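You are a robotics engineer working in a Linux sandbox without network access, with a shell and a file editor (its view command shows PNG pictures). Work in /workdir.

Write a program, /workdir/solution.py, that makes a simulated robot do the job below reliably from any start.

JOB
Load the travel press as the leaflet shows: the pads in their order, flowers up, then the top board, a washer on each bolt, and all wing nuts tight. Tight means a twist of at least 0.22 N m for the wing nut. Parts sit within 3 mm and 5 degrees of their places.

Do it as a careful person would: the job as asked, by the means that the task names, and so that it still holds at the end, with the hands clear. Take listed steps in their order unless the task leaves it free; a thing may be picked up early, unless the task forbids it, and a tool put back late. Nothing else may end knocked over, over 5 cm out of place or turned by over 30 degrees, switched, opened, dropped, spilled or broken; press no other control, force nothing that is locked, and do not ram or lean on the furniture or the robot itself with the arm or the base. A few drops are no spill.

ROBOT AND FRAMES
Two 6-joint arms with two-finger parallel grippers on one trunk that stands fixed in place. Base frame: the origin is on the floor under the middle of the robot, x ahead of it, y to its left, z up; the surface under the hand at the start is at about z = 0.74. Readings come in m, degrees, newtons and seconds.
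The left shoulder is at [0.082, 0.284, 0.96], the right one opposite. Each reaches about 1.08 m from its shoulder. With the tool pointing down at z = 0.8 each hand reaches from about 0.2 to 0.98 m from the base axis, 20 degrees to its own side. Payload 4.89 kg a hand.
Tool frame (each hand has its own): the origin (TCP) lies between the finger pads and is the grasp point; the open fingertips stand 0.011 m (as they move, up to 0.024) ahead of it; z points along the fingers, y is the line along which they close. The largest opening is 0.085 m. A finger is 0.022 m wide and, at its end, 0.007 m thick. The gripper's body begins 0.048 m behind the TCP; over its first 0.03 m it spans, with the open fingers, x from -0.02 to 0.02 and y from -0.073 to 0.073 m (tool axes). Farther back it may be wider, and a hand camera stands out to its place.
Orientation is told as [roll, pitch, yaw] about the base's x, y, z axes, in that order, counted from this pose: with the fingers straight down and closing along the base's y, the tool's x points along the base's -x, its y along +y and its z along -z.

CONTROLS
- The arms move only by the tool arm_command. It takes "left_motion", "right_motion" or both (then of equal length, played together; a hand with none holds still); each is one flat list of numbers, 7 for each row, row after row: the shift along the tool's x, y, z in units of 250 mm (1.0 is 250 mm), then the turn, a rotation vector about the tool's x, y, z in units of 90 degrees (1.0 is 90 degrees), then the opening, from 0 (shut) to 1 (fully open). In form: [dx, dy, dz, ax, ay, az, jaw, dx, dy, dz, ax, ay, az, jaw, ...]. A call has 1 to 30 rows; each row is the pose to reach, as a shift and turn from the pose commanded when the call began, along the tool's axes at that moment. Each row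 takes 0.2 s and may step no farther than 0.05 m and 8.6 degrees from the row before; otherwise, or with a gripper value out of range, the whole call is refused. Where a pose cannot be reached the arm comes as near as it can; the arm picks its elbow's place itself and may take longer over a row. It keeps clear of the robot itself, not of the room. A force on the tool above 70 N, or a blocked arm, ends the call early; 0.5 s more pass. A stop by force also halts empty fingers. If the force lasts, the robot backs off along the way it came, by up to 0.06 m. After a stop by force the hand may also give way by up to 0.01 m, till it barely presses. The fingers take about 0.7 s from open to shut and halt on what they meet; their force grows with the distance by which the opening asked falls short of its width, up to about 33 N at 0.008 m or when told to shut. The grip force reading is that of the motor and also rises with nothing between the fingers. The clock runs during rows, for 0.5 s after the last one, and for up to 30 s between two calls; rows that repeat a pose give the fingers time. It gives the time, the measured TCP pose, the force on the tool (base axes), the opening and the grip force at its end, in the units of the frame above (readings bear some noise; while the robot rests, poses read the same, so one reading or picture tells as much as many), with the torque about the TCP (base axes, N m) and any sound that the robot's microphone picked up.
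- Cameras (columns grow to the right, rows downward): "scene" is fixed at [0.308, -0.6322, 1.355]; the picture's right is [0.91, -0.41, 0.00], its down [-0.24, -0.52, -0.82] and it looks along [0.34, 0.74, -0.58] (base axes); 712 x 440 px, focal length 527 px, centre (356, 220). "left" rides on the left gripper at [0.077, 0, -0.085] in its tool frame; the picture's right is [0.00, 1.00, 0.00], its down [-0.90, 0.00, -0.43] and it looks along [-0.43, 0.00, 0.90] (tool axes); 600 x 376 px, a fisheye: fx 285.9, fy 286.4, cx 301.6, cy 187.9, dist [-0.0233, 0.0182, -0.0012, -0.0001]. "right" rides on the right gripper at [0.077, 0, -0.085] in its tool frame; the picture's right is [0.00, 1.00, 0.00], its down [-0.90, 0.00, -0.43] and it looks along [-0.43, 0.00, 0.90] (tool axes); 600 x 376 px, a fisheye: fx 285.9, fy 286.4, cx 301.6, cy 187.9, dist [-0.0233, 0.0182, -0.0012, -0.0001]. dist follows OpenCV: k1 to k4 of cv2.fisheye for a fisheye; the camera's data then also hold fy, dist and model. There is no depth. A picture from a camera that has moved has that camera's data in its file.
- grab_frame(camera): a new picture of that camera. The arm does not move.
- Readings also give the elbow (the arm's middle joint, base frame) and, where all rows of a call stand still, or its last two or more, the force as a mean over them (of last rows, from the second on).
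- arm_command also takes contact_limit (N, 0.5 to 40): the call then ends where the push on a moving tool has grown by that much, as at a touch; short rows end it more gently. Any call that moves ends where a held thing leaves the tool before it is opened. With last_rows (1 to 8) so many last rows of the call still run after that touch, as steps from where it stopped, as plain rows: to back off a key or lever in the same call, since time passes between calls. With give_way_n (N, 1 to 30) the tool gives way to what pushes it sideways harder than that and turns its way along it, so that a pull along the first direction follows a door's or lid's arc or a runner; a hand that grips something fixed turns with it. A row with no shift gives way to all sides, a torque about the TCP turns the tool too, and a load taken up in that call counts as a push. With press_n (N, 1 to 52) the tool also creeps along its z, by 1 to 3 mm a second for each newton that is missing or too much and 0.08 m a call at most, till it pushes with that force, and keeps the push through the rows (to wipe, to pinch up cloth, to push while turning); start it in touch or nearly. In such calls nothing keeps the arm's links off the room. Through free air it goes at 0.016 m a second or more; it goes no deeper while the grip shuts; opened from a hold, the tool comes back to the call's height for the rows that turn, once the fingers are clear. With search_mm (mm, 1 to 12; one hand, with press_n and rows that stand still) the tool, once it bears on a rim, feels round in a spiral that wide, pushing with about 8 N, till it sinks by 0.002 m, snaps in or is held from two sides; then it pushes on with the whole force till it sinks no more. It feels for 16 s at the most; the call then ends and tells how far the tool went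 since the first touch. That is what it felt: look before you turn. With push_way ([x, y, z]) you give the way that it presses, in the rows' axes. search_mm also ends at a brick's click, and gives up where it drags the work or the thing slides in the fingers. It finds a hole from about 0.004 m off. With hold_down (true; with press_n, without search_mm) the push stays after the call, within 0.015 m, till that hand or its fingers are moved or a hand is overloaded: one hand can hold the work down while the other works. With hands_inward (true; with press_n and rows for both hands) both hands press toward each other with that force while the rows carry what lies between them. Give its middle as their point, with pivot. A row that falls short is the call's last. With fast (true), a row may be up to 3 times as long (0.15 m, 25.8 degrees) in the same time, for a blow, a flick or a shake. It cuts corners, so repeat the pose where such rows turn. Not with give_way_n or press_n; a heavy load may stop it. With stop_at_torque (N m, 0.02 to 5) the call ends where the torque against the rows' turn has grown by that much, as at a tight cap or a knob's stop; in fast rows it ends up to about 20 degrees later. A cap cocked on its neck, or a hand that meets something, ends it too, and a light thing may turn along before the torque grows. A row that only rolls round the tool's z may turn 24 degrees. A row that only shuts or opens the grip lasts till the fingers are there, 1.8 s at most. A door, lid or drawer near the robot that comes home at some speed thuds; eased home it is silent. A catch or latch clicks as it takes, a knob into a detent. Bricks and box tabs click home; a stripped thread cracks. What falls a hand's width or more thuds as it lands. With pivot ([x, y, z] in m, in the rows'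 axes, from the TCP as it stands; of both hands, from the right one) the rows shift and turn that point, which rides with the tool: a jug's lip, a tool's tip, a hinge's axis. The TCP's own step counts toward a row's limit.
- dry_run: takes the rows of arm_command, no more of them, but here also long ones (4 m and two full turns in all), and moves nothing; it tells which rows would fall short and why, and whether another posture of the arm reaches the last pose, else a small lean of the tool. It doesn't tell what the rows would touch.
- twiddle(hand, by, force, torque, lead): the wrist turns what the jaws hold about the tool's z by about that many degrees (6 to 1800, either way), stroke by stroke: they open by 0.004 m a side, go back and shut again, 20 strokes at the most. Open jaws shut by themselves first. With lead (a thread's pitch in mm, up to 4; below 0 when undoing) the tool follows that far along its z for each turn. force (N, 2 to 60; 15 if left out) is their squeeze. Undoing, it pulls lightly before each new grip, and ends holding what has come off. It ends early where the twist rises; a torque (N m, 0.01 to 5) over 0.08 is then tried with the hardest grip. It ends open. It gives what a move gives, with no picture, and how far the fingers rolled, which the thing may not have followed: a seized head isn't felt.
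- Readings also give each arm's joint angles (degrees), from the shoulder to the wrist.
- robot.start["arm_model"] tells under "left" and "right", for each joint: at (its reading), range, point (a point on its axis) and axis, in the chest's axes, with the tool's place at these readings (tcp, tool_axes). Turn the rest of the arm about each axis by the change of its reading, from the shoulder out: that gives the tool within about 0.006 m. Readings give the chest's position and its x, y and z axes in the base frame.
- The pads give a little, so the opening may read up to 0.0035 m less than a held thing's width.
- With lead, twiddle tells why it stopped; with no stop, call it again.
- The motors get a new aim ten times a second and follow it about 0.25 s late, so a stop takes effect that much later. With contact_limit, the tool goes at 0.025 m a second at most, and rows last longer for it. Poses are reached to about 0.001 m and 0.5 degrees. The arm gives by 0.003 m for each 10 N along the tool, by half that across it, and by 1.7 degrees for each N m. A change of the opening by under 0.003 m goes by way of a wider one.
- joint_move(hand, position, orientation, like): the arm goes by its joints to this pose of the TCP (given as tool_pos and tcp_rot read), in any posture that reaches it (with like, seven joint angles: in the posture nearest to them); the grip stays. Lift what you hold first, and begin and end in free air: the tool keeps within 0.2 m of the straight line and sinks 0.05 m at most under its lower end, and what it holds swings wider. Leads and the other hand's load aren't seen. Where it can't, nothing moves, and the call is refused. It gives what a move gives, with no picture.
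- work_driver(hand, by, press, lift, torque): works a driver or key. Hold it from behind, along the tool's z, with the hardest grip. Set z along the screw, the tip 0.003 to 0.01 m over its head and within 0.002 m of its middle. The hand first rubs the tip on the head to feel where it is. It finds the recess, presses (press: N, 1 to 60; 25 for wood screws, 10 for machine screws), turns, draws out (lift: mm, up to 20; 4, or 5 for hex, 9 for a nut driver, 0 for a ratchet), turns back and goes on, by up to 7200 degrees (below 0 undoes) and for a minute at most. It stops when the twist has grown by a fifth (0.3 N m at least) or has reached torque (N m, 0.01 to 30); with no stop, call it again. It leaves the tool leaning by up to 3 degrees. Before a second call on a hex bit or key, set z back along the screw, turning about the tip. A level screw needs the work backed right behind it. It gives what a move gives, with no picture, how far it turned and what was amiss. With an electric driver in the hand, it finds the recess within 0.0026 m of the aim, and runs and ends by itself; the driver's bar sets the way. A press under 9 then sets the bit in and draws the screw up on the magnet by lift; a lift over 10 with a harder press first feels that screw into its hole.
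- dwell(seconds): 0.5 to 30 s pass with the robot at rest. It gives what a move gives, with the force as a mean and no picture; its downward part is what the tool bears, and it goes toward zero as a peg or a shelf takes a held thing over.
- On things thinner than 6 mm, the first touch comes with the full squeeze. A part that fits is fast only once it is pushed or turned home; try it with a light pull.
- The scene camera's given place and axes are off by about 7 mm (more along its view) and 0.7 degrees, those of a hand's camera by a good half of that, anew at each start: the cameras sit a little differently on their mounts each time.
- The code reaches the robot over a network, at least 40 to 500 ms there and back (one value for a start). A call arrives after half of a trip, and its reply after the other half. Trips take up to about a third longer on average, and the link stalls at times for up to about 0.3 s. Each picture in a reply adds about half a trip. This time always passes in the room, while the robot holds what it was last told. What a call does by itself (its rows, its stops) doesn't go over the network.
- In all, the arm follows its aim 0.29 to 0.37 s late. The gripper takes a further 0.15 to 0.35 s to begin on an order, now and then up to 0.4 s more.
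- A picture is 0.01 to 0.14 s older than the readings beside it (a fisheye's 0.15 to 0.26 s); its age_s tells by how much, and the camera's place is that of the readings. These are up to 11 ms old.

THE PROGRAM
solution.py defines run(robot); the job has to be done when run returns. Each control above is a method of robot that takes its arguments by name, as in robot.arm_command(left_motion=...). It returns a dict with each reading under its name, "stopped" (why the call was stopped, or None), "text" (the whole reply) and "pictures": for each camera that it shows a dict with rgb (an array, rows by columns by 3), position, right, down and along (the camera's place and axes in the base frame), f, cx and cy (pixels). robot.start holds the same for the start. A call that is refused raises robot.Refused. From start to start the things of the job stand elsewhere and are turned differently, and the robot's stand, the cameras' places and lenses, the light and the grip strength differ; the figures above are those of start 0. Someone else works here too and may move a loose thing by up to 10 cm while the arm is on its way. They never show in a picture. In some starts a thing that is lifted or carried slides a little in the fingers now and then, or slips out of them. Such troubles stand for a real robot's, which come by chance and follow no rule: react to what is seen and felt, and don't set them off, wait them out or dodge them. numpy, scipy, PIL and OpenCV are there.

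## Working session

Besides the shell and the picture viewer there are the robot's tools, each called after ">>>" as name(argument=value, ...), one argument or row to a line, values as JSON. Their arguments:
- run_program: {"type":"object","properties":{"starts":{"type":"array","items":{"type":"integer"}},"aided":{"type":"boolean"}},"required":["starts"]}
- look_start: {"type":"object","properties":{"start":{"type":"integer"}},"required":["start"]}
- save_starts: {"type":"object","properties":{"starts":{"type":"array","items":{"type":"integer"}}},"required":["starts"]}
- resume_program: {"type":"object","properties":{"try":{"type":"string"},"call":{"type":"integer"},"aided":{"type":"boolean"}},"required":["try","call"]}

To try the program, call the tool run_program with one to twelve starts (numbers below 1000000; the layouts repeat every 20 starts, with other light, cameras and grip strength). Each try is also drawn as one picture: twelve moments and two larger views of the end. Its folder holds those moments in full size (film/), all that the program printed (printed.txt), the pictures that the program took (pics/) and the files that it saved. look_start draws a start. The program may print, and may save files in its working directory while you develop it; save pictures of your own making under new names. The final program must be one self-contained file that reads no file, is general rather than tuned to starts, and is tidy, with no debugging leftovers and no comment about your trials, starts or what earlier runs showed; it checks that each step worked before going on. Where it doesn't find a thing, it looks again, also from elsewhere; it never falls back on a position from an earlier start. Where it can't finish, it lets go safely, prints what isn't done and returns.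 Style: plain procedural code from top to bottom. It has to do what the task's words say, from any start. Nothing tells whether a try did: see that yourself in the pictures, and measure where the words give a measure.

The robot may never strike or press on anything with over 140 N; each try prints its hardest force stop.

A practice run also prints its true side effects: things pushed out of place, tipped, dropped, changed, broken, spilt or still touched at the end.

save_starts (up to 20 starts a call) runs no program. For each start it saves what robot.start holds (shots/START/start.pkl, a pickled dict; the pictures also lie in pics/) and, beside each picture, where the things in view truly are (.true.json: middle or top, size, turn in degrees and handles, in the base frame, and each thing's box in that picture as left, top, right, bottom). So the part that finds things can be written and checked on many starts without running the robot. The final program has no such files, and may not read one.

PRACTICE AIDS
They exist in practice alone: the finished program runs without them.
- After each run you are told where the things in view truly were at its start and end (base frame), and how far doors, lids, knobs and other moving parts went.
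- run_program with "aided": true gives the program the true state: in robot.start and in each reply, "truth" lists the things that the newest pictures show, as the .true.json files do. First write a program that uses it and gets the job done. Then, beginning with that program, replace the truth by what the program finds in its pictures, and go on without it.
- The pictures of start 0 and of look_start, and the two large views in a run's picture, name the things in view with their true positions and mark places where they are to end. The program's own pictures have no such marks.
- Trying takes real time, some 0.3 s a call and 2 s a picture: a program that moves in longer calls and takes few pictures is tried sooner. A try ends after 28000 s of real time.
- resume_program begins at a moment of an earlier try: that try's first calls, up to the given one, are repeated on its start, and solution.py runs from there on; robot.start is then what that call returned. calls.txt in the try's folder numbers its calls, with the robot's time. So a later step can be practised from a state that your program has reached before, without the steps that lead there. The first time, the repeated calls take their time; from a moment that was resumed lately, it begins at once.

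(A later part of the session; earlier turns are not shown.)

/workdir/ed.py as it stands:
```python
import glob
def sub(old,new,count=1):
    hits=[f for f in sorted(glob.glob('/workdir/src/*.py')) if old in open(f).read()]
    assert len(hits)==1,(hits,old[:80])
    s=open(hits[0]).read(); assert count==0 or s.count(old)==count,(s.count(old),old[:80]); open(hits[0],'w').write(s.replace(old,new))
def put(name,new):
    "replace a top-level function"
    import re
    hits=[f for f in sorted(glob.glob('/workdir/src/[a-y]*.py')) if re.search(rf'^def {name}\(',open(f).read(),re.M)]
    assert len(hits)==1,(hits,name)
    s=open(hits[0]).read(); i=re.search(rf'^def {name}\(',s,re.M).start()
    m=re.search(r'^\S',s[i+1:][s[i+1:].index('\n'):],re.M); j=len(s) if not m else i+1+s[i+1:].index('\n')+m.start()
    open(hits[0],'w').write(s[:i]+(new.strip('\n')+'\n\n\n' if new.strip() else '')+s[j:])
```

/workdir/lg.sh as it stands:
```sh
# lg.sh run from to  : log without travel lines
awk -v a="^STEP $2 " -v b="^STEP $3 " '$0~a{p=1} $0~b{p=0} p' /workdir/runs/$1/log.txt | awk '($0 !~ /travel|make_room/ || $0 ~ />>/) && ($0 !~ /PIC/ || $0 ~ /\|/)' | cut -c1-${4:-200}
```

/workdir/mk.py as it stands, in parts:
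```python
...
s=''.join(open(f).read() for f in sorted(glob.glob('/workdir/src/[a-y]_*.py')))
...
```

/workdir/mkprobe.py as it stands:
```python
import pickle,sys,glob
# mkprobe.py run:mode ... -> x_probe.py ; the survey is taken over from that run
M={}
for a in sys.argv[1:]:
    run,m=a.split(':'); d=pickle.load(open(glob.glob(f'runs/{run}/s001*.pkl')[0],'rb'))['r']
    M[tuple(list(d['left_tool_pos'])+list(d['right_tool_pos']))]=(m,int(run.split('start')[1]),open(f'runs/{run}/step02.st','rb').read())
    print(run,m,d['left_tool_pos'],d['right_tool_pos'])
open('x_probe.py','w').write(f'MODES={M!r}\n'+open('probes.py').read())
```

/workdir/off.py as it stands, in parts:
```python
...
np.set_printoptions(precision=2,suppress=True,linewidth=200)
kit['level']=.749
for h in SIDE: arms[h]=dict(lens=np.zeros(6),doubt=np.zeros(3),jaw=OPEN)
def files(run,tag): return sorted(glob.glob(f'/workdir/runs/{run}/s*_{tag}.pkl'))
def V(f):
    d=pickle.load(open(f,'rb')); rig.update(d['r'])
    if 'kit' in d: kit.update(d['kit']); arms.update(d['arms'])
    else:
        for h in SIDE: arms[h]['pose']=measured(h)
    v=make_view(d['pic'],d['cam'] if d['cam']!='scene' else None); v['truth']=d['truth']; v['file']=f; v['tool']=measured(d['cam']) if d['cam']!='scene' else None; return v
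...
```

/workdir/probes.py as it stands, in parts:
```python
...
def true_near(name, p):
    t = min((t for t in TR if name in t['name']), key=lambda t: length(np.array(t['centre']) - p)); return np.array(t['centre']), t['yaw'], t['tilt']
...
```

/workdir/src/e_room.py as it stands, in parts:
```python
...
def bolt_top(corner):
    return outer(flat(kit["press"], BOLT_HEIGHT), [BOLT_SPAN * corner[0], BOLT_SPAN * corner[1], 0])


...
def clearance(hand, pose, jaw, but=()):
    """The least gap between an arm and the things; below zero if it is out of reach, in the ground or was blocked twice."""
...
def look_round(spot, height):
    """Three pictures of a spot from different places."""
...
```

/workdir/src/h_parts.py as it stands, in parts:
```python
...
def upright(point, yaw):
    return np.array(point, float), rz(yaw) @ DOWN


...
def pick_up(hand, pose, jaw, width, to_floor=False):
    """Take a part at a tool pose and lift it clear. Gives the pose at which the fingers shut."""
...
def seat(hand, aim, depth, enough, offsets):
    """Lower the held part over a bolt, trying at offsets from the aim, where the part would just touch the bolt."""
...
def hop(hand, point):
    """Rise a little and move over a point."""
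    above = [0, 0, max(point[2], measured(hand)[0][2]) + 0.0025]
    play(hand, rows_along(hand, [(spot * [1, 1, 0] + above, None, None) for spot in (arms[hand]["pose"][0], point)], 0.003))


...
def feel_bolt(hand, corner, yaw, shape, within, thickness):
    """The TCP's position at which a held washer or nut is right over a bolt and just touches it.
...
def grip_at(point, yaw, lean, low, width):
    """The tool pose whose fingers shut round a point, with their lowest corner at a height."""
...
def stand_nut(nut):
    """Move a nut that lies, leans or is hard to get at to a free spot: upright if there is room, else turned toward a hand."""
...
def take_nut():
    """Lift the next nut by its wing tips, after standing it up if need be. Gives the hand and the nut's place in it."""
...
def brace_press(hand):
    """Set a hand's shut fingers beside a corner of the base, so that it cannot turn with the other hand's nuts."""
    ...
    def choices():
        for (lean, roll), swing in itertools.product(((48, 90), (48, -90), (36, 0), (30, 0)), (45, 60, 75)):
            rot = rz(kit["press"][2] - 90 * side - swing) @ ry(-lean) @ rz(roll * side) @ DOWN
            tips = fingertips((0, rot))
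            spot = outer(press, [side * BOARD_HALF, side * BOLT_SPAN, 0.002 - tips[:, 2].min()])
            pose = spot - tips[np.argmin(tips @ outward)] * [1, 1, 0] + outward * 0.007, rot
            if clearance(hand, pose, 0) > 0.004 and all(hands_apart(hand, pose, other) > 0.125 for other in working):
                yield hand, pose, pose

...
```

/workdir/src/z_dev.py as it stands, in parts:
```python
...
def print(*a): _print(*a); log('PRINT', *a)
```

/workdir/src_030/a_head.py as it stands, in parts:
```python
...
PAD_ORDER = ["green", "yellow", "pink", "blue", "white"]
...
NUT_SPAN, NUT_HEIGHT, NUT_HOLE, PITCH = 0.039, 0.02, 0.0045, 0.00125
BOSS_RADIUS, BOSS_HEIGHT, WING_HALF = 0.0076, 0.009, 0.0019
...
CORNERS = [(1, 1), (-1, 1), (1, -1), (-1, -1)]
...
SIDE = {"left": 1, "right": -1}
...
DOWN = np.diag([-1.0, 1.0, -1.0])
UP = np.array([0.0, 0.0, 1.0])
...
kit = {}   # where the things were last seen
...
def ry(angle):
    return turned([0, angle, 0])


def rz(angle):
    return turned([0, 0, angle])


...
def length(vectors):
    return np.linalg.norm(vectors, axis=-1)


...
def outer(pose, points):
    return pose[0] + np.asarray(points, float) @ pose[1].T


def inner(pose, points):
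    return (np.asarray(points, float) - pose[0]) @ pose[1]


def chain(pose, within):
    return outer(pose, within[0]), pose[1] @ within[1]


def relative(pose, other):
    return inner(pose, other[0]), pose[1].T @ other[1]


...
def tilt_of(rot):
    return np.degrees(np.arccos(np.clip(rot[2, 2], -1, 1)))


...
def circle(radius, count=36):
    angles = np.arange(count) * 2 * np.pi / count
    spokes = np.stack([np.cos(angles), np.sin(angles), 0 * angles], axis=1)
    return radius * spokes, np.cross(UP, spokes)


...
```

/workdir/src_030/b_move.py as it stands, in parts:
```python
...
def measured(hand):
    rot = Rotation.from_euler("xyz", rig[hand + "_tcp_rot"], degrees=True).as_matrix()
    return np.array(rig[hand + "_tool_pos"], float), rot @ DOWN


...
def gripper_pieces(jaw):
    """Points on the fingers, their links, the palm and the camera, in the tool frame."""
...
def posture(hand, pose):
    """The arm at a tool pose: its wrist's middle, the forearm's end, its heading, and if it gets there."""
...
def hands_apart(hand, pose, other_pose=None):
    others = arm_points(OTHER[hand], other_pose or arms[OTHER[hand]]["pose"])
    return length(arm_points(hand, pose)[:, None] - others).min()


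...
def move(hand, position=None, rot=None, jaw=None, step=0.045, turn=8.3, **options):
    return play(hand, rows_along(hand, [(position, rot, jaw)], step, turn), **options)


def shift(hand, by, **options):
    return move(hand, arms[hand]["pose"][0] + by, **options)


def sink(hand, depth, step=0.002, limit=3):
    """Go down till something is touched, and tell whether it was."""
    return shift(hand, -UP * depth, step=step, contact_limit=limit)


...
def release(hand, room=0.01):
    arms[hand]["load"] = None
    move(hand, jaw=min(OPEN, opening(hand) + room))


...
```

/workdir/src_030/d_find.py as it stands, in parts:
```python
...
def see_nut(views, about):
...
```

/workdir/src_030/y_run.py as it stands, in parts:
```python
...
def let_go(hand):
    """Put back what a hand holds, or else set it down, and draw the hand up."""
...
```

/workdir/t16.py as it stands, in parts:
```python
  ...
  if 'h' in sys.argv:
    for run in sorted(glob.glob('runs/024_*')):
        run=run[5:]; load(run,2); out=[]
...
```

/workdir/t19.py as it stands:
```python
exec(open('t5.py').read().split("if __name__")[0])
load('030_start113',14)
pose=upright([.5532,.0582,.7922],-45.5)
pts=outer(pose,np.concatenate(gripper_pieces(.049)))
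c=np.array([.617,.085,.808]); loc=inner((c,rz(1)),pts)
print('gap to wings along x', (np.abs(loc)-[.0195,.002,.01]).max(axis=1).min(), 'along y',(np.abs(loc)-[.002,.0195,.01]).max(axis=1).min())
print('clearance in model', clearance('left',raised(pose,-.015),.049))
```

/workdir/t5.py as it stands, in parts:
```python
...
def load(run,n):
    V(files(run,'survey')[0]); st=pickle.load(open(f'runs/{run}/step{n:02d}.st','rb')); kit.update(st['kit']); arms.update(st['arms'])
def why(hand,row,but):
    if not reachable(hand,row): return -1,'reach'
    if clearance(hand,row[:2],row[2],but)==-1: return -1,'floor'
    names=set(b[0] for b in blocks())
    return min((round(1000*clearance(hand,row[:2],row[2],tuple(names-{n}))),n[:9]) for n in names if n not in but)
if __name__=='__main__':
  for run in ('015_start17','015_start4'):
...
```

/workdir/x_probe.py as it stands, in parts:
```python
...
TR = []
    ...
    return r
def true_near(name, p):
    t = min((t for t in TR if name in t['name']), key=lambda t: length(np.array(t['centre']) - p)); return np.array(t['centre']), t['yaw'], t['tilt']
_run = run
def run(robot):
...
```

```bash
cd /workdir && sed -i "s/^kit\['level'\]=.749/kit.update(level=.749,started=[],blocked=[])/" off.py && cat > t20.py <<'E'
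exec(open('t5.py').read().split("if __name__")[0])
log=lambda *a:None
class Got(Exception): pass
def first_allowed(ch):
    raise Got(list(itertools.islice(ch,3)))
for run in sorted(glob.glob('runs/030_*')+glob.glob('runs/024_*')):
    run=run[5:]
    try: load(run,16)
    except Exception: continue
    out=[]
    for started in ([],CORNERS):
        kit['started']=list(started)
        for hand in SIDE:
            try: brace_press(hand)
            except Got as g: out.append([(round(clearance(h,p,0)*1000),int(tilt_of(p[1]@DOWN))) for h,p,_ in g.args[0]])
    print(run,out[:2]==out[2:],out[2:])
load('030_start113',14); pose=upright([.5532,.0582,.7772],-45.5)
print(clearance('left',pose,.049)); kit['started']=CORNERS[:2]; print(clearance('left',pose,.049))
# lying nut at tilt 116
load('030_start112',12); kit['started']=[]
def put_aside(kind,part,ch,jaw,fl):
    for hand,pose,later in itertools.islice(ch,1):
        n=chain(later,relative(pose,part)); pts=outer(n,circle(BOSS_RADIUS)[0]-UP*.01); g=outer(later,np.concatenate(gripper_pieces(.039)))
        print(hand,'lean',round(tilt_of(pose[1]@DOWN)),'later',round(tilt_of(later[1]@DOWN)),'nut tilt',round(tilt_of(n[1])),'nut low',round((pts[:,2].min()-.749)*1000,1),'gripper low',round((g[:,2].min()-.749)*1000,1))
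for tilt,z in ((116,.7547),(90,.756)):
  for yaw in range(0,360,45):
    stand_nut((np.array([.54,-.05,z]),rz(yaw)@ry(tilt)@rz(15*(tilt==90))))
E
python t20.py
```

```text
024_start41 False [[(7, 36), (6, 30)], [(7, 48), (7, 48), (7, 48)]]
024_start44 False [[(7, 36), (6, 29)], [(7, 48), (7, 48), (7, 48)]]
024_start45 False [[(7, 36), (6, 29)], [(7, 48), (7, 48), (7, 48)]]
024_start49 False [[(7, 36), (6, 30)], [(7, 48), (7, 48), (7, 48)]]
024_start53 False [[(7, 36)], [(7, 48), (7, 48), (7, 48)]]
024_start56 False [[(7, 36), (6, 29)], [(7, 48), (7, 48), (7, 48)]]
024_start57 False [[(7, 36), (6, 29)], [(7, 48), (7, 48), (7, 48)]]
030_start102 False [[(4, 36), (6, 30), (7, 30)], [(7, 48), (7, 48), (7, 48)]]
030_start103 False [[(7, 36), (7, 36), (6, 29)], [(7, 48), (7, 48), (7, 48)]]
030_start106 False [[(6, 36), (6, 29), (7, 30)], [(7, 48), (7, 48), (7, 48)]]
030_start107 False [[(7, 36), (6, 29)], [(7, 48), (7, 48), (7, 48)]]
030_start108 False [[(6, 36), (6, 29)], [(7, 48), (7, 48), (7, 48)]]
030_start110 False [[(7, 36), (6, 29)], [(7, 48), (7, 48), (7, 48)]]
030_start111 False [[(7, 36), (6, 29)], [(7, 48), (7, 48), (7, 48)]]
030_start112 False [[(7, 36), (6, 29)], [(7, 48), (7, 48), (7, 48)]]
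030_start113 False [[(7, 36)], [(7, 48), (7, 48), (7, 48)]]
030_start114 False [[(7, 36), (6, 29)], [(7, 48), (7, 48), (7, 48)]]
030_start115 False [[(7, 36), (6, 29)], [(7, 48), (7, 48), (7, 48)]]
030_start118 False [[(7, 36), (6, 30)], [(7, 48), (7, 48), (7, 48)]]
-0.004664999999999968
-0.004664999999999968
right lean 25 later 65 nut tilt 26 nut low -2.3 gripper low -2.4
right lean 25 later 65 nut tilt 26 nut low -2.3 gripper low -2.4
right lean 25 later 65 nut tilt 26 nut low -2.3 gripper low -2.4
right lean 25 later 65 nut tilt 26 nut low -2.3 gripper low -2.4
right lean 25 later 65 nut tilt 26 nut low -2.3 gripper low -2.4
right lean 25 later 65 nut tilt 26 nut low -2.3 gripper low -2.4
right lean 25 later 65 nut tilt 26 nut low -2.3 gripper low -2.4
right lean 25 later 65 nut tilt 26 nut low -2.3 gripper low -2.4
right lean 25 later 65 nut tilt 0 nut low 0.0 gripper low -1.2
right lean 25 later 65 nut tilt 0 nut low 0.0 gripper low -1.2
right lean 25 later 65 nut tilt 0 nut low 0.0 gripper low -1.2
right lean 25 later 65 nut tilt 0 nut low 0.0 gripper low -1.2
right lean 25 later 65 nut tilt 0 nut low 0.0 gripper low -1.2
right lean 25 later 65 nut tilt 0 nut low 0.0 gripper low -1.2
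right lean 25 later 65 nut tilt 0 nut low 0.0 gripper low -1.2
right lean 25 later 65 nut tilt 0 nut low 0.0 gripper low -1.2
```

```bash
cd /workdir && python t19.py; sh lg.sh 030_start113 14 15 220 | grep -E "come_down|see_nut|see_press" | head -12; cat > t21.py <<'E'
exec(open('t5.py').read().split("if __name__")[0])
class Got(Exception): pass
def first_allowed(ch):
    raise Got(list(itertools.islice(ch,3)))
load('030_start110',16)
for hand in SIDE:
    try: brace_press(hand)
    except Got as g:
        for h,p,_ in g.args[0]:
            out=[]
            for push in (0,.0085,.015):
              pts=outer(p,np.concatenate(gripper_pieces(0)))-push*SIDE[h]*rz(kit['press'][2])[:,0]
              out.append(min(np.maximum(length((pts-bolt_top(c))[:,:2])-.0195,pts[:,2]-bolt_top(c)[2]-.013).min() for c in CORNERS))
            print(h,int(tilt_of(p[1]@DOWN)),np.round(out,4)*1000)
V(files('030_start113','look_round')[-1])
for z in (.7772,.7817):
  pose=upright([.5532,.0582,z],-45.5)
  kit['started']=[]; print(why('left',(*pose,.049),('nut',))); kit['started']=CORNERS[:2]; print(why('left',(*pose,.049),('nut',)))
E
python t21.py
```

```text
gap to wings along x -0.000585000000000049 along y 0.005664999999999929
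clearance in model 0.0021649999999999725
   = see_nut [0.6553, [[1.0121, -0.2115, 0.7497], [2.7, 0.2, 135.8]]]  14.4s
521 910.8 start_nut/take_nut/stand_nut/put_aside/pick_up/come_down/sink r [1007.1,-206.1,767.9] [0.5,39.9,136.0] [-0.1,0.3,0.5] T 0.01 o 49.3 0.0  
   = see_nut [0.5772, [[0.5541, 0.0581, 0.7583], [0.5, -0.4, 134.6]]]  7.3s
544 960.7 start_nut/take_nut/pick_up/come_down/sink l [553.2,58.2,792.2] [0.1,-0.1,-45.5] [-0.6,0.0,0.5] T 0.03 o 49.0 0.1 >> TOUCH 
   = see_press True [0.6936, 0.0844, 45.2367] 0.5s
   = see_nut [0.5705, [[0.5539, 0.058, 0.7587], [1.3, 0.4, 134.7]]]  6.5s
597 1040.0 start_nut/take_nut/pick_up/come_down/sink l [554.0,58.0,792.9] [-0.2,-0.2,-45.2] [-0.7,0.3,0.4] T 0.05 o 49.0 0.1 >> TOUCH 
   = see_press True [0.6937, 0.0844, 45.2792] 0.4s
   = see_nut [0.5708, [[0.5539, 0.058, 0.7589], [0.6, -0.1, 134.5]]]  7.4s
651 1126.5 start_nut/take_nut/pick_up/come_down/sink l [553.9,57.8,792.6] [0.0,0.1,-45.2] [-1.8,0.4,0.9] T 0.08 o 49.0 0.0 >> TOUCH 
   = see_press True [0.6935, 0.0843, 45.232] 0.6s
   = see_nut [0.568, [[0.5539, 0.0581, 0.7583], [1.0, -0.3, 134.5]]]  7.3s
left 36 [  3.3  -5.  -11.5]
left 36 [  3.5  -5.  -11.5]
left 29 [  2.8  -5.1 -11.5]
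right 48 [  3.5  -5.  -11.5]
right 48 [  3.5  -5.  -11.5]
right 48 [  3.5  -5.  -11.5]
(2, 'press')
(-5, 'wings')
(3, 'bolt')
(-6, 'wings')
```

```bash
cd /workdir && sed -i 's/pts\[:,2\]-bolt_top(c)\[2\]-.013/np.abs(pts[:,2]-bolt_top(c)[2]-.006)-.007/; s/^load(.030_start110.,16)/load("030_start110",16); kit["started"]=[]/' t21.py && python t21.py
```

```text
left 36 [13.   7.   2.7]
left 36 [16.7  9.4  3.7]
left 29 [9.  3.  1.6]
right 48 [11.3  4.5  0.1]
right 48 [14.2  6.8  1.7]
right 48 [11.3  4.5  0.1]
(2, 'press')
(-5, 'wings')
(3, 'bolt')
(-6, 'wings')
```

```bash
cd /workdir && python - <<'E'
from ed import *
sub('if clearance(hand, pose, 0) > 0.004 and all(hands_apart(hand, pose, other) > 0.125 for other in working):',
    'if clearance(hand, pose, 0, ("wings",)) > 0.004 and all(hands_apart(hand, pose, other) > 0.125 for other in working):')
E
cat >> probes.py <<'E'
def p_stand(n):
    about = min(kit['nuts'], key=lambda s: min(length(s[:2] - t) for t in ([.534, -.325], [.74, -.213], [.639, -.319])))
    kit['nuts'] = [s for s in kit['nuts'] if length(s - about) > 0.04]; kit['sheets'].pop('white')
    got = []; _fa = first_allowed
    def fa(ch):
        got[:] = _fa(ch); return tuple(got)
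    globals()['first_allowed'] = fa
    for k in range(int(n)):
        score, nut = see_nut(look_round(about, 0.16), about)
        try:
            stand_nut(nut); about = kit['nuts'].pop(0)
        except Mishap as m:
            print('MISHAP', m); [let_go(h) for h in SIDE]
        hand, pose, later = got; t = true_near('nut', about); about = t[0]
        print(k, 'tilt', round(tilt_of(nut[1])), hand, 'lean', round(tilt_of(pose[1] @ DOWN)), '->', t)
        if t[2] < 10 and k < int(n) - 1:
            yaw = min((t[1] + f for f in (90, -90, 270, -270)), key=lambda y: abs(y - 0))
            rot = rz(yaw) @ ry(50) @ DOWN; up = grip_at(about + UP * 0.005, yaw, 50, kit['level'] + 0.003, NUT_SPAN)
            within = inner(pick_up(hand, up, 0.055, None), about); rot = rz(yaw) @ ry(-50) @ DOWN
            shift(hand, UP * 0.04); move(hand, about + UP * 0.04 - rot @ within, rot); sink(hand, 0.05, 0.004); release(hand, 0.016); shift(hand, UP * 0.05)
            t = true_near('nut', about); about = t[0]; print('laid', t)
E
python mkprobe.py 030_start112:stand-5 030_start113:stand-5 && cat >> x_probe.py <<'E'
def start_nut(corner):
    hand, within = take_nut()
    yaw = posture(hand, upright(bolt_top(corner), 0))[2] + 140
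    aim = feel_bolt(hand, corner, yaw, nut_edges, within, NUT_HEIGHT)
    across, along = rz(yaw)[:, 0], rz(yaw)[:, 1]; out = []; _sink = sink
    def sk(*a):
        r = _sink(*a); P = measured(hand)[0]
        out.append(f"{(P - aim) @ across * 1000:.1f},{(P - aim) @ along * 1000:.1f}:{(aim[2] - P[2]) * 1000:.1f}t{true_near('nut', P - UP * .019)[2]}"); return r
    globals()['sink'] = sk
    for ox, oy in ((0, 0), (1.1, 0), (-1.1, 0), (0, 1.3), (1.4, 0), (-1.4, 0), (0, -1.3), (1, 1), (-1, -1), (1.1, -0.8), (-1.1, 0.8), (0, 1.6), (0, -1.6)):
        out.clear(); goal = aim + (across * ox + along * oy) / 1000
        shift(hand, UP * 0.005, step=0.003); hop(hand, goal)
        try:
            seat(hand, goal, 0.004, 0.0011, [across * 0.0007 * step for step in (0, 0, 1, 0, -1, -1.6)]); aim[:2] = measured(hand)[0][:2]; ok = 'ok'
        except Mishap: ok = 'FAIL'
        P = measured(hand)[0]
        print(ox, oy, ok, *out, '|', round((P - true_near('nut', P)[0])[2], 4), true_near('base', P)[:2], [int(true_near(n, P)[1]) for n in PAD_ORDER])
E
python mk.py extra=x_probe.py resume=030_start110:12 last=12
```

```text
030_start112 stand-5 [0.6726, 0.2997, 1.083] [0.5327, -0.1757, 1.0963]
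030_start113 stand-5 [0.4892, 0.2735, 1.0854] [0.5709, -0.2932, 1.0282]
030_start110 12 call 394
2069 lines
unused: ['__doc__', 'p_drop', 'p_lie', 'p_ndrop', 'p_nut', 'p_stand', 'p_washer', 'p_wdrop']
```

>>> resume_program(
  try="030_start110",
  call=394,
  aided=true,
)

```text
start 110: the program ran to its end; ended at 1275 s after 355 calls; force stops 0; side effects: none; picture: runs/033_start110/film.png
truly, at the start (base frame, m): green blotting pad middle [0.727, 0.25, 0.775], turned -87.0 degrees; yellow blotting pad middle [0.57, 0.405, 0.775], turned -94.0 degrees; pink blotting pad middle [0.727, 0.405, 0.775], turned -88.0 degrees; blue blotting pad middle [0.57, 0.25, 0.775], turned -92.0 degrees; white blotting pad middle [0.727, -0.265, 0.775], turned -86.0 degrees; travel press top middle [0.72, -0.105, 0.765], turned -90.0 degrees; washer middle [0.598, -0.07, 0.758], turned -90.0 degrees; washer middle [0.598, -0.136, 0.758], turned -90.0 degrees; washer middle [0.598, -0.202, 0.758], turned -90.0 degrees; washer middle [0.598, -0.268, 0.758], turned -90.0 degrees; wing nut middle [0.519, 0.137, 0.759], turned 58.0 degrees; wing nut middle [0.468, -0.071, 0.75], turned -31.0 degrees; wing nut middle [0.613, -0.339, 0.759], turned 27.0 degrees; wing nut middle [0.564, -0.151, 0.759], turned 92.0 degrees; travel press work board middle [0.652, 0.07, 0.756], turned -90.0 degrees; travel press base middle [0.652, 0.07, 0.777], turned -90.0 degrees
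truly, at the end (base frame, m): green blotting pad middle [0.653, 0.072, 0.766], turned -90.0 degrees; yellow blotting pad middle [0.653, 0.072, 0.77], turned -90.0 degrees; pink blotting pad middle [0.653, 0.071, 0.774], turned -90.0 degrees; blue blotting pad middle [0.653, 0.068, 0.778], turned -90.0 degrees; travel press top middle [0.653, 0.07, 0.799], turned -90.0 degrees; washer middle [0.599, 0.017, 0.794], turned -91.0 degrees; washer middle [0.599, 0.125, 0.794], turned -90.0 degrees; washer middle [0.707, 0.124, 0.794], turned -90.0 degrees; washer middle [0.706, 0.016, 0.794], turned -90.0 degrees; wing nut middle [0.523, 0.14, 0.759], turned 58.0 degrees; wing nut middle [0.468, -0.071, 0.75], turned -31.0 degrees; wing nut middle [0.707, 0.124, 0.813], turned -99.0 degrees; wing nut middle [0.564, -0.149, 0.759], turned 94.0 degrees
start_nut (1, 1) - min() iterable argument is empty
start_nut (1, 1) - it met something over the press
start_nut (1, 1) - it met something over the press
start_nut (1, 1) - it met something over the press
start_nut (1, 1) - it met something over the press
start_nut (1, 1) - it met something over the press
Not done (it met something over the press): nut 1, nut 2, nut 3, nut 4, tightening
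```

>>> run_program(
  starts=[112,113],
  aided=true,
)

```text
start 112: the program crashed; ended at 72 s after 34 calls; force stops 0; side effects: travel press nut2 is still touched; picture: runs/034_start112/film.png
truly, at the start (base frame, m): green blotting pad middle [0.577, 0.3, 0.775], turned -87.0 degrees; yellow blotting pad middle [0.42, 0.455, 0.775], turned -94.0 degrees; pink blotting pad middle [0.577, 0.455, 0.775], turned -88.0 degrees; blue blotting pad middle [0.42, 0.3, 0.775], turned -92.0 degrees; white blotting pad middle [0.577, -0.215, 0.775], turned -86.0 degrees; travel press top middle [0.57, -0.055, 0.765], turned -90.0 degrees; washer middle [0.448, -0.02, 0.758], turned -90.0 degrees; washer middle [0.448, -0.086, 0.758], turned -90.0 degrees; washer middle [0.448, -0.152, 0.758], turned -90.0 degrees; washer middle [0.448, -0.218, 0.758], turned -90.0 degrees; wing nut middle [0.344, 0.022, 0.759], turned 158.0 degrees; wing nut middle [0.343, 0.107, 0.759], turned -109.0 degrees; wing nut middle [0.534, -0.325, 0.747], turned -3.0 degrees; wing nut middle [0.502, -0.238, 0.759], turned -110.0 degrees; travel press leaflet middle [0.801, 0.046, 0.873], turned -93.0 degrees; travel press work board middle [0.502, 0.12, 0.756], turned -90.0 degrees
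truly, at the end (base frame, m): green blotting pad middle [0.577, 0.3, 0.775], turned -87.0 degrees; yellow blotting pad middle [0.42, 0.455, 0.775], turned -94.0 degrees; pink blotting pad middle [0.577, 0.455, 0.775], turned -88.0 degrees; blue blotting pad middle [0.42, 0.3, 0.775], turned -92.0 degrees; white blotting pad middle [0.577, -0.215, 0.775], turned -86.0 degrees; travel press top middle [0.57, -0.055, 0.765], turned -90.0 degrees; washer middle [0.448, -0.02, 0.758], turned -90.0 degrees; washer middle [0.448, -0.086, 0.758], turned -90.0 degrees; washer middle [0.448, -0.152, 0.758], turned -90.0 degrees; washer middle [0.448, -0.218, 0.758], turned -90.0 degrees; wing nut middle [0.344, 0.022, 0.759], turned 158.0 degrees; wing nut middle [0.343, 0.107, 0.759], turned -109.0 degrees; wing nut middle [0.383, -0.08, 0.776], turned -70.0 degrees; wing nut middle [0.502, -0.238, 0.759], turned -110.0 degrees; travel press base middle [0.502, 0.12, 0.777], turned -90.0 degrees; travel press work board middle [0.502, 0.12, 0.756], turned -90.0 degrees
0 tilt 90 right lean 25 -> (array([ 0.383, -0.08 ,  0.759]), -71.0, 0)
Traceback (most recent call last):
  File "solution.py", line 1918, in run
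    globals()['p_' + mode.split('-')[0]](*mode.split('-')[1:])
    ~~~~~~~~~~~~~~~~~~~~~~~~~~~~~~~~~~~~^^^^^^^^^^^^^^^^^^^^^^
  File "solution.py", line 2050, in p_stand
    shift(hand, UP * 0.04); move(hand, about + UP * 0.04 - rot @ within, rot); sink(hand, 0.05, 0.004); release(hand, 0.016); shift(hand, UP * 0.05)
                                                                               ~~~~^^^^^^^^^^^^^^^^^^^
  File "solution.py", line 317, in sink
    return shift(hand, -UP * depth, step=step, contact_limit=limit)
  File "solution.py", line 312, in shift
    return move(hand, arms[hand]["pose"][0] + by, **options)
  File "solution.py", line 308, in move
    return play(hand, rows_along(hand, [(position, rot, jaw)], step, turn), **options)
  File "solution.py", line 1972, in play
    return _play(hand, rows, **o)
  File "solution.py", line 303, in play
    raise Mishap(f"the {hand} arm fell short")
<run_path>.Mishap: the right arm fell short

start 113: the program crashed; ended at 135 s after 61 calls; force stops 0; side effects: travel press base is still touched; picture: runs/034_start113/film.png
truly, at the start (base frame, m): green blotting pad middle [0.62, 0.267, 0.775], turned -42.0 degrees; yellow blotting pad middle [0.4, 0.265, 0.775], turned -49.0 degrees; pink blotting pad middle [0.511, 0.376, 0.775], turned -43.0 degrees; blue blotting pad middle [0.509, 0.156, 0.775], turned -47.0 degrees; white blotting pad middle [0.984, -0.098, 0.775], turned -41.0 degrees; travel press top middle [0.866, 0.011, 0.765], turned -45.0 degrees; washer middle [0.755, -0.051, 0.758], turned -45.0 degrees; washer middle [0.802, -0.098, 0.758], turned -45.0 degrees; washer middle [0.849, -0.144, 0.758], turned -45.0 degrees; washer middle [0.895, -0.191, 0.758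], turned -45.0 degrees; wing nut middle [0.895, -0.303, 0.759], turned -52.0 degrees; wing nut middle [1.012, -0.212, 0.75], turned 45.0 degrees; wing nut middle [0.74, -0.213, 0.747], turned -71.0 degrees; wing nut middle [0.931, -0.228, 0.759], turned 144.0 degrees; travel press work board middle [0.694, 0.086, 0.756], turned -45.0 degrees; travel press base middle [0.694, 0.086, 0.777], turned -45.0 degrees
truly, at the end (base frame, m): green blotting pad middle [0.62, 0.267, 0.775], turned -42.0 degrees; yellow blotting pad middle [0.4, 0.265, 0.775], turned -49.0 degrees; pink blotting pad middle [0.511, 0.376, 0.775], turned -43.0 degrees; blue blotting pad middle [0.509, 0.156, 0.775], turned -47.0 degrees; white blotting pad middle [0.984, -0.098, 0.775], turned -41.0 degrees; travel press top middle [0.866, 0.011, 0.765], turned -45.0 degrees; washer middle [0.755, -0.051, 0.758], turned -45.0 degrees; washer middle [0.802, -0.098, 0.758], turned -45.0 degrees; washer middle [0.849, -0.144, 0.758], turned -45.0 degrees; washer middle [0.895, -0.191, 0.758], turned -45.0 degrees; wing nut middle [0.895, -0.303, 0.759], turned -52.0 degrees; wing nut middle [1.012, -0.212, 0.75], turned 45.0 degrees; wing nut middle [0.567, 0.037, 0.759], turned 0.0 degrees; wing nut middle [0.931, -0.228, 0.759], turned 144.0 degrees; travel press base middle [0.694, 0.086, 0.777], turned -45.0 degrees; travel press work board middle [0.694, 0.086, 0.756], turned -45.0 degrees
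0 tilt 90 right lean 25 -> (array([0.567, 0.034, 0.759]), 108.0, 0)
laid (array([0.56 , 0.032, 0.755]), 109.0, 118)
1 tilt 117 left lean 25 -> (array([0.567, 0.037, 0.759]), 0.0, 0)
Traceback (most recent call last):
  File "solution.py", line 1918, in run
    globals()['p_' + mode.split('-')[0]](*mode.split('-')[1:])
    ~~~~~~~~~~~~~~~~~~~~~~~~~~~~~~~~~~~~^^^^^^^^^^^^^^^^^^^^^^
  File "solution.py", line 2049, in p_stand
    within = inner(pick_up(hand, up, 0.055, None), about); rot = rz(yaw) @ ry(-50) @ DOWN
                   ~~~~~~~^^^^^^^^^^^^^^^^^^^^^^^
  File "solution.py", line 1325, in pick_up
    come_down(hand, pose, jaw, to_floor)
    ~~~~~~~~~^^^^^^^^^^^^^^^^^^^^^^^^^^^
  File "solution.py", line 1318, in come_down
    raise Mishap("the fingers met something on the way down")
<run_path>.Mishap: the fingers met something on the way down
```

```bash
cd /workdir && python - <<'E'
s=open('x_probe.py').read()
s=s.replace("def true_near(name, p):\n","def true_near(name, p):\n    if not any(name in t['name'] for t in TR): return np.zeros(3), 0, -1\n")
open('x_probe.py','w').write(s)
E
python mk.py extra=x_probe.py resume=030_start110:12 last=12
```

```text
030_start110 12 call 394
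2070 lines
unused: ['__doc__', 'p_drop', 'p_lie', 'p_ndrop', 'p_nut', 'p_stand', 'p_washer', 'p_wdrop']
```

>>> resume_program(
  try="030_start110",
  call=394,
  aided=true,
)

```text
start 110: the program ran to its end; ended at 1036 s after 246 calls; force stops 0; side effects: travel press nut2 is still touched; picture: runs/035_start110/film.png
truly, at the start (base frame, m): green blotting pad middle [0.727, 0.25, 0.775], turned -87.0 degrees; yellow blotting pad middle [0.57, 0.405, 0.775], turned -94.0 degrees; pink blotting pad middle [0.727, 0.405, 0.775], turned -88.0 degrees; blue blotting pad middle [0.57, 0.25, 0.775], turned -92.0 degrees; white blotting pad middle [0.727, -0.265, 0.775], turned -86.0 degrees; travel press top middle [0.72, -0.105, 0.765], turned -90.0 degrees; washer middle [0.598, -0.07, 0.758], turned -90.0 degrees; washer middle [0.598, -0.136, 0.758], turned -90.0 degrees; washer middle [0.598, -0.202, 0.758], turned -90.0 degrees; washer middle [0.598, -0.268, 0.758], turned -90.0 degrees; wing nut middle [0.519, 0.137, 0.759], turned 58.0 degrees; wing nut middle [0.468, -0.071, 0.75], turned -31.0 degrees; wing nut middle [0.613, -0.339, 0.759], turned 27.0 degrees; wing nut middle [0.564, -0.151, 0.759], turned 92.0 degrees; travel press work board middle [0.652, 0.07, 0.756], turned -90.0 degrees; travel press base middle [0.652, 0.07, 0.777], turned -90.0 degrees
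truly, at the end (base frame, m): green blotting pad middle [0.656, 0.071, 0.766], turned -89.0 degrees; yellow blotting pad middle [0.656, 0.072, 0.77], turned -89.0 degrees; pink blotting pad middle [0.656, 0.072, 0.774], turned -89.0 degrees; travel press top middle [0.655, 0.071, 0.799], turned -89.0 degrees; washer middle [0.602, 0.017, 0.794], turned -98.0 degrees; washer middle [0.6, 0.124, 0.794], turned -88.0 degrees; washer middle [0.708, 0.126, 0.794], turned -86.0 degrees; washer middle [0.71, 0.019, 0.794], turned -94.0 degrees; wing nut middle [0.519, 0.137, 0.759], turned 58.0 degrees; wing nut middle [0.468, -0.071, 0.75], turned -31.0 degrees; wing nut middle [0.708, 0.126, 0.813], turned -99.0 degrees; wing nut middle [0.564, -0.149, 0.759], turned 94.0 degrees; travel press work board middle [0.652, 0.07, 0.756], turned -90.0 degrees; travel press base middle [0.656, 0.071, 0.777], turned -89.0 degrees; travel press leaflet middle [0.975, 0.145, 0.873], turned -91.0 degrees
, 0.777]), -91.0) [-91, -92, -92, 0, 0]
1.4 0 FAIL 1.8,-0.2:-0.6t4 1.7,-0.0:-0.6t4 1.5,-0.4:-0.8t4 1.5,-0.5:-0.8t4 1.9,-0.3:-0.6t4 2.0,-0.3:-0.6t4 1.5,0.7:-0.5t4 1.5,0.6:-0.5t4 0.6,0.2:-0.7t4 0.6,0.2:-0.7t4 -0.3,-0.1:-0.6t4 -0.1,-0.1:-0.6t4 | 0.019 (array([0.654, 0.07 , 0.777]), -91.0) [-91, -92, -92, 0, 0]
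-1.4 0 FAIL -1.3,-0.4:-0.9t4 -1.9,0.2:0.2t0 -1.3,-0.4:0.4t0 -1.3,-0.4:0.4t0 -1.0,-0.4:0.2t0 -0.9,-0.3:0.2t0 -1.0,-0.7:0.2t1 -0.9,-0.7:0.2t1 -2.0,0.1:-0.6t3 -2.0,0.1:-0.6t3 -2.4,0.5:-0.5t3 -2.5,0.4:-0.5t3 | 0.0199 (array([0.655, 0.07 , 0.777]), -90.0) [-91, -91, -91, 0, 0]
0 -1.3 FAIL -0.6,-1.7:-1.4t3 -0.5,-1.7:-1.4t3 0.1,-1.7:-1.6t3 0.1,-1.8:-1.6t3 1.0,-1.4:-1.5t3 1.0,-1.2:-1.5t3 0.3,-1.5:-1.6t3 0.2,-1.5:-1.5t3 -0.5,-1.2:-1.6t3 -1.0,-1.5:-1.5t3 -1.2,-0.7:-1.5t3 -1.2,-0.7:-1.5t3 | 0.0199 (array([0.655, 0.07 , 0.777]), -90.0) [-91, -91, -91, 0, 0]
1 1 FAIL 0.5,0.6:-1.7t3 1.3,1.0:-1.6t3 0.4,0.6:-1.6t3 1.0,0.9:-1.5t3 2.0,1.2:-1.6t3 1.9,1.2:-1.6t3 1.2,0.9:-1.6t3 1.2,0.9:-1.6t3 0.2,0.5:-1.4t3 0.0,1.0:-1.4t3 -1.0,0.6:-0.7t3 -1.1,0.7:-0.7t3 | 0.0201 (array([0.654, 0.07 , 0.777]), -90.0) [-90, -90, -90, 0, 0]
-1 -1 FAIL -1.0,-0.6:-1.5t1 -1.1,-1.1:-0.8t1 -0.6,-1.7:-1.6t1 -0.5,-1.6:0.1t0 -0.5,-1.0:-0.7t3 -0.7,-0.7:-0.7t3 -0.7,-0.9:-0.6t3 -0.6,-0.9:-0.6t3 -1.9,-0.9:-0.5t2 -2.0,-1.2:-0.5t2 -1.8,-1.1:-0.7t2 -1.8,-1.1:-0.7t2 | 0.0201 (array([0.655, 0.071, 0.777]), -89.0) [-89, -89, -89, 0, 0]
1.1 -0.8 FAIL 1.2,-0.9:-2.0t2 1.2,-0.9:-2.0t2 1.6,-1.7:-2.0t2 2.1,-1.2:-2.1t2 1.8,-0.6:-2.1t2 1.8,-0.6:-2.1t2 0.8,-0.5:-1.9t2 0.9,-0.5:-1.9t2 0.3,-0.6:-1.9t2 0.3,-0.7:-1.9t2 -0.8,-1.3:-0.3t0 -0.8,-1.3:-0.3t0 | 0.0207 (array([0.655, 0.071, 0.777]), -89.0) [-89, -89, -89, 0, 0]
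-1.1 0.8 FAIL -1.3,1.1:-2.1t1 -1.2,1.0:-2.1t1 -0.9,0.8:-2.0t1 -0.9,0.8:-2.0t1 -0.4,0.6:-1.8t1 -0.3,0.7:-1.8t1 -1.1,0.6:-2.0t1 -0.9,0.7:-2.0t1 -2.0,0.2:-1.9t1 -2.0,0.2:-1.9t1 -2.7,0.9:-1.9t1 -2.6,0.9:-1.9t1 | 0.0203 (array([0.656, 0.071, 0.777]), -89.0) [-89, -89, -89, 0, 0]
0 1.6 FAIL -0.3,1.6:-1.9t1 -0.2,1.6:-1.9t1 0.1,1.7:-1.8t1 0.1,1.6:-1.8t1 1.3,1.9:-1.9t1 1.3,1.9:-1.9t1 0.4,1.6:-1.9t1 -0.1,1.7:-2.0t1 -0.6,1.5:-1.8t1 -0.6,1.5:-1.8t1 -1.6,1.8:-2.0t1 -1.6,1.8:-2.0t1 | 0.0204 (array([0.656, 0.071, 0.777]), -89.0) [-89, -89, -89, 0, 0]
0 -1.6 FAIL 0.4,-1.9:-2.0t6 0.4,-1.9:-2.0t6 0.1,-1.3:-1.7t5 0.1,-1.3:-1.7t5 0.1,-1.4:-1.7t5 0.1,-1.3:-1.7t5 0.1,-1.5:-1.8t5 0.1,-1.8:-1.8t5 -1.4,-1.5:-0.5t0 -1.4,-1.5:-0.5t0 -1.0,-1.7:-0.6t0 -1.0,-1.7:-0.7t0 | 0.0211 (array([0.656, 0.071, 0.777]), -89.0) [-89, -89, -89, 0, 0]
```

```bash
cd /workdir && head -4 runs/035_start110/printed.txt | cut -c1-420; grep -v travel runs/035_start110/log.txt | grep start_nut | sed -n 9,60p | sed 's/ | .*\(wing[^ ]*\).*/ \1/; s/ | .*//' | cut -c1-170
```

```text
0 0 ok -0.4,-0.1:0.7t3 -0.4,-0.2:0.7t3 -0.4,-0.4:1.4t0 | 0.019 (array([0.653, 0.07 , 0.777]), -90.0) [-90, -90, -90, 0, 0]
1.1 0 ok 0.1,-0.3:1.4t0 | 0.019 (array([0.653, 0.071, 0.777]), -90.0) [-89, -90, -90, 0, 0]
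-1.1 0 FAIL -0.9,-0.5:-0.1t5 -1.0,-0.4:-0.1t5 -1.8,-0.9:-0.4t6 -1.6,-0.7:-0.3t6 -0.5,-0.5:1.0t0 -0.5,-0.5:1.0t0 -1.7,0.2:1.1t0 -1.6,0.1:1.1t0 -1.4,0.2:1.1t0 -1.5,0.2:1.1t0 -2.0,0.1:0.7t1 -2.0,-0.0:0.7t1 | 0.0187 (array([0.654, 0.071, 0.777]), -91.0) [-91, -91, -91, 0, 0]
0 1.3 FAIL 0.4,1.7:-0.6t1 0.4,1.7:-0.6t1 -0.4,1.4:-0.6t1 -0.4,1.4:-0.5t1 0.8,1.6:-0.6t1 0.8,1.6:-0.6t1 0.0,1.2:-0.4t1 0.1,1.2:-0.4t1 -0.0,1.3:-0.5t1 -0.7,0.9:-0.1t4 -1.4,1.5:-0.1t4 -1.4,1.6:-0.1t4 | 0.0195 (array([0.654, 0.07 , 0.777]), -91.0) [-91, -92, -92, 0, 0]
419 696.8 start_nut/feel_bolt/picture r [706.2,117.9,833.4] [0.1,0.1,170.8] [-0.1,0.2,0.9] T 0.01 o 38.4 42.5  wing[706,118,815]-99,1
421 698.9 start_nut/feel_bolt/hop r [706.4,122.8,835.1] [0.1,0.1,170.8] [-0.8,-0.4,-0.6] T 0.03 o 38.4 43.1  wing[706,123,817]-99,1
422 700.2 start_nut r [706.5,123.5,840.4] [0.1,0.1,170.8] [0.9,0.4,0.1] T 0.01 o 38.4 42.3  wing[706,124,822]-99,1
423 701.4 start_nut/hop r [706.4,123.5,842.2] [0.1,0.1,170.8] [0.4,0.3,-0.3] T 0.02 o 38.4 42.8  wing[706,124,824]-99,1
424 704.6 start_nut/seat/sk/sink r [707.0,123.9,832.7] [0.1,0.1,170.8] [0.2,0.0,1.4] T 0.0 o 38.4 42.6 >> TOUCH wing[707,124,814]-99,3
425 706.0 start_nut/seat/sk/sink r [707.0,124.0,832.7] [0.1,0.1,170.8] [-0.7,-0.1,0.5] T 0.03 o 38.4 42.0 >> TOUCH
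426 707.5 start_nut/seat/hop r [706.3,123.7,835.4] [0.1,0.1,170.8] [1.2,-0.2,-0.5] T 0.01 o 38.4 43.3  wing[706,124,817]-99,3
427 709.5 start_nut/seat/sk/sink r [707.0,124.2,832.0] [0.0,0.1,170.8] [-0.3,-0.6,0.2] T -0.01 o 38.4 42.6 >> TOUCH wing[707,124,813]-99,0
428 710.8 start_nut r [707.2,124.2,837.0] [0.1,0.1,170.8] [0.6,0.0,0.1] T 0.0 o 38.4 42.6  wing[707,124,819]-99,1
429 712.0 start_nut/hop r [706.2,124.4,840.0] [0.1,0.1,170.8] [0.5,0.6,0.2] T -0.03 o 38.4 43.2  wing[706,124,821]-99,1
430 714.6 start_nut/seat/sk/sink r [706.9,124.5,832.0] [0.1,0.0,170.8] [1.2,-0.5,0.3] T 0.03 o 38.4 42.6 >> TOUCH wing[707,125,813]-99,0
431 715.8 start_nut r [706.0,124.3,837.8] [0.1,0.1,170.8] [0.2,-0.1,-0.1] T -0.04 o 38.4 43.0  wing[706,124,819]-99,1
432 717.3 start_nut/hop r [708.0,124.7,840.3] [0.1,0.1,170.8] [0.2,-0.6,-0.9] T 0.01 o 38.4 42.6  wing[708,125,822]-99,1
433 720.0 start_nut/seat/sk/sink r [707.9,124.8,833.5] [0.1,0.1,170.8] [-0.6,0.1,1.6] T 0.02 o 38.4 42.9 >> TOUCH wing[708,125,815]-99,5
434 721.4 start_nut/seat/sk/sink r [707.9,124.7,833.5] [0.1,0.1,170.7] [-0.3,0.9,0.5] T 0.0 o 38.4 42.5 >> TOUCH 
435 722.7 start_nut/seat/hop r [709.2,123.7,835.5] [0.1,0.1,170.7] [0.2,-0.4,0.8] T 0.0 o 38.4 42.3  wing[709,124,817]-99,5
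436 724.5 start_nut/seat/sk/sink r [708.8,125.1,833.8] [0.1,0.1,170.8] [-0.2,-0.2,0.1] T -0.03 o 38.4 42.6 >> TOUCH wing[708,125,815]-99,6
437 726.1 start_nut/seat/sk/sink r [708.6,124.9,833.7] [-0.1,0.3,170.8] [-0.2,0.6,0.2] T 0.01 o 38.4 42.6 >> TOUCH 
438 727.3 start_nut/seat/hop r [707.7,123.7,835.7] [0.0,-0.2,170.8] [-0.2,0.4,-0.1] T -0.03 o 38.4 42.8  wing[707,124,817]-99,6
439 729.4 start_nut/seat/sk/sink r [707.5,124.9,832.4] [0.1,-0.1,170.7] [0.8,0.3,1.2] T 0.0 o 38.4 42.5 >> TOUCH 
440 730.8 start_nut/seat/sk/sink r [707.5,124.9,832.4] [0.1,-0.1,170.7] [0.7,-0.1,0.5] T -0.01 o 38.4 42.5 >> TOUCH 
441 732.3 start_nut/seat/hop r [708.5,124.0,836.1] [0.0,-0.1,170.7] [-0.5,-0.3,-0.8] T 0.02 o 38.4 42.4  wing[708,124,817]-99,0
442 734.4 start_nut/seat/sk/sink r [708.5,124.0,832.3] [0.0,-0.1,170.8] [0.0,0.8,0.8] T 0.02 o 38.4 42.6 >> TOUCH wing[708,124,814]-99,0
443 735.8 start_nut/seat/sk/sink r [708.5,124.1,832.3] [0.0,-0.1,170.8] [-0.2,0.8,1.7] T 0.03 o 38.4 42.2 >> TOUCH 
444 737.3 start_nut/seat/hop r [708.3,123.7,836.0] [0.1,-0.1,170.8] [1.2,-0.4,-0.6] T 0.01 o 38.4 42.4 
445 739.2 start_nut/seat/sk/sink r [708.3,124.1,832.3] [0.0,-0.1,170.8] [-1.1,0.4,0.3] T -0.02 o 38.4 42.1 >> TOUCH 
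446 740.6 start_nut/seat/sk/sink r [708.4,124.1,832.3] [0.0,-0.1,170.8] [-0.3,-0.4,0.4] T 0.0 o 38.4 43.0 >> TOUCH 
447 742.1 start_nut/seat/hop r [709.3,124.0,836.3] [0.0,-0.1,170.8] [-1.0,0.1,-0.1] T 0.02 o 38.4 42.3  wing[709,124,817]-99,0
448 744.2 start_nut/seat/sk/sink r [708.9,124.1,832.7] [0.0,-0.1,170.8] [0.7,0.3,0.4] T 0.0 o 38.4 42.5 >> TOUCH wing[709,124,814]-99,1
449 745.5 start_nut/seat/sk/sink r [708.9,124.2,832.7] [0.0,-0.1,170.8] [-0.2,-0.3,-0.6] T 0.03 o 38.4 42.7 >> TOUCH 
450 746.8 start_nut r [708.8,124.2,837.2] [0.0,-0.1,170.8] [-0.6,0.1,-0.1] T 0.02 o 38.4 42.4  wing[709,124,818]-99,1
451 748.0 start_nut/hop r [707.6,124.1,839.3] [0.0,-0.1,170.8] [0.8,-0.2,-1.1] T -0.05 o 38.4 42.4  wing[708,124,821]-99,1
452 749.1 start_nut/seat/centre r [706.6,122.7,839.2] [0.0,-0.1,170.8] [0.0,-0.5,-0.4] T -0.03 o 38.4 42.7  wing[706,123,820]-99,1
453 751.5 start_nut/seat/sk/sink r [706.2,122.9,834.0] [0.0,-0.1,170.8] [0.3,0.1,1.2] T 0.03 o 38.4 42.7 >> TOUCH wing[706,123,815]-99,1
454 752.8 start_nut/seat/sk/sink r [706.2,122.9,834.0] [0.0,-0.1,170.8] [0.1,-0.9,0.4] T -0.01 o 38.4 42.7 >> TOUCH 
455 754.1 start_nut/seat/hop r [706.3,122.9,835.9] [0.0,-0.1,170.8] [-0.5,0.0,-0.7] T -0.01 o 38.4 42.5  
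456 755.9 start_nut/seat/sk/sink r [707.1,123.1,834.0] [0.0,-0.1,170.8] [-0.5,0.4,0.7] T -0.03 o 38.4 42.1 >> TOUCH wing[707,123,815]-99,1
457 757.3 start_nut/seat/sk/sink r [707.1,123.0,833.9] [0.0,-0.1,170.8] [0.3,-0.2,1.5] T -0.03 o 38.4 42.6 >> TOUCH 
458 758.6 start_nut/seat/hop r [705.8,122.9,837.0] [0.0,-0.1,170.8] [0.6,0.1,-0.6] T -0.01 o 38.4 42.5  wing[706,123,818]-99,1
459 760.6 start_nut/seat/sk/sink r [705.9,123.0,834.0] [0.0,-0.1,170.8] [0.5,0.2,0.5] T 0.05 o 38.4 43.0 >> TOUCH 
460 762.0 start_nut/seat/sk/sink r [705.9,123.0,834.0] [0.0,-0.1,170.8] [-0.1,0.1,-0.1] T 0.02 o 38.4 43.1 >> TOUCH 
461 763.3 start_nut/seat/hop r [706.0,123.1,836.0] [0.0,-0.1,170.8] [-0.3,0.2,0.1] T 0.0 o 38.4 42.7  
462 765.1 start_nut/seat/sk/sink r [706.7,123.3,833.8] [0.0,-0.1,170.8] [1.0,0.0,0.7] T -0.01 o 38.4 42.8 >> TOUCH 
463 766.5 start_nut/seat/sk/sink r [706.6,123.3,833.8] [0.0,-0.1,170.8] [-0.7,0.9,0.3] T 0.02 o 38.4 42.3 >> TOUCH 
464 767.8 start_nut/seat/hop r [706.4,123.1,835.9] [0.0,-0.1,170.8] [-0.1,0.6,-0.5] T -0.01 o 38.4 42.6  
465 769.4 start_nut/seat/sk/sink r [706.7,123.2,833.9] [0.0,-0.1,170.8] [0.4,0.3,0.0] T -0.04 o 38.4 42.2 >> TOUCH 
466 770.9 start_nut/seat/sk/sink r [707.4,123.5,833.5] [0.0,-0.1,170.8] [0.7,0.1,0.1] T 0.03 o 38.4 42.3 >> TOUCH wing[708,124,814]-99,4
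467 772.2 start_nut/seat/hop r [707.6,123.4,835.4] [0.0,-0.1,170.8] [-0.7,-0.2,-0.3] T 0.0 o 38.4 42.6  wing[708,124,816]-99,4
468 774.1 start_nut/seat/sk/sink r [708.0,122.8,833.5] [0.1,-0.2,170.8] [-0.2,-0.1,0.6] T -0.02 o 38.4 42.7 >> TOUCH wing[708,123,814]-99,4
469 775.5 start_nut/seat/sk/sink r [708.0,122.7,833.5] [0.0,-0.1,170.8] [0.4,-0.3,0.5] T -0.01 o 38.4 42.7 >> TOUCH 
470 776.8 start_nut r [707.7,122.6,838.9] [0.0,-0.1,170.8] [0.0,-0.6,-1.5] T -0.03 o 38.4 42.7  wing[708,122,820]-99,4
471 778.0 start_nut/hop r [705.3,125.3,841.7] [0.0,-0.1,170.8] [0.8,-0.6,-0.3] T -0.01 o 38.4 42.9  wing[705,125,823]-99,4
```

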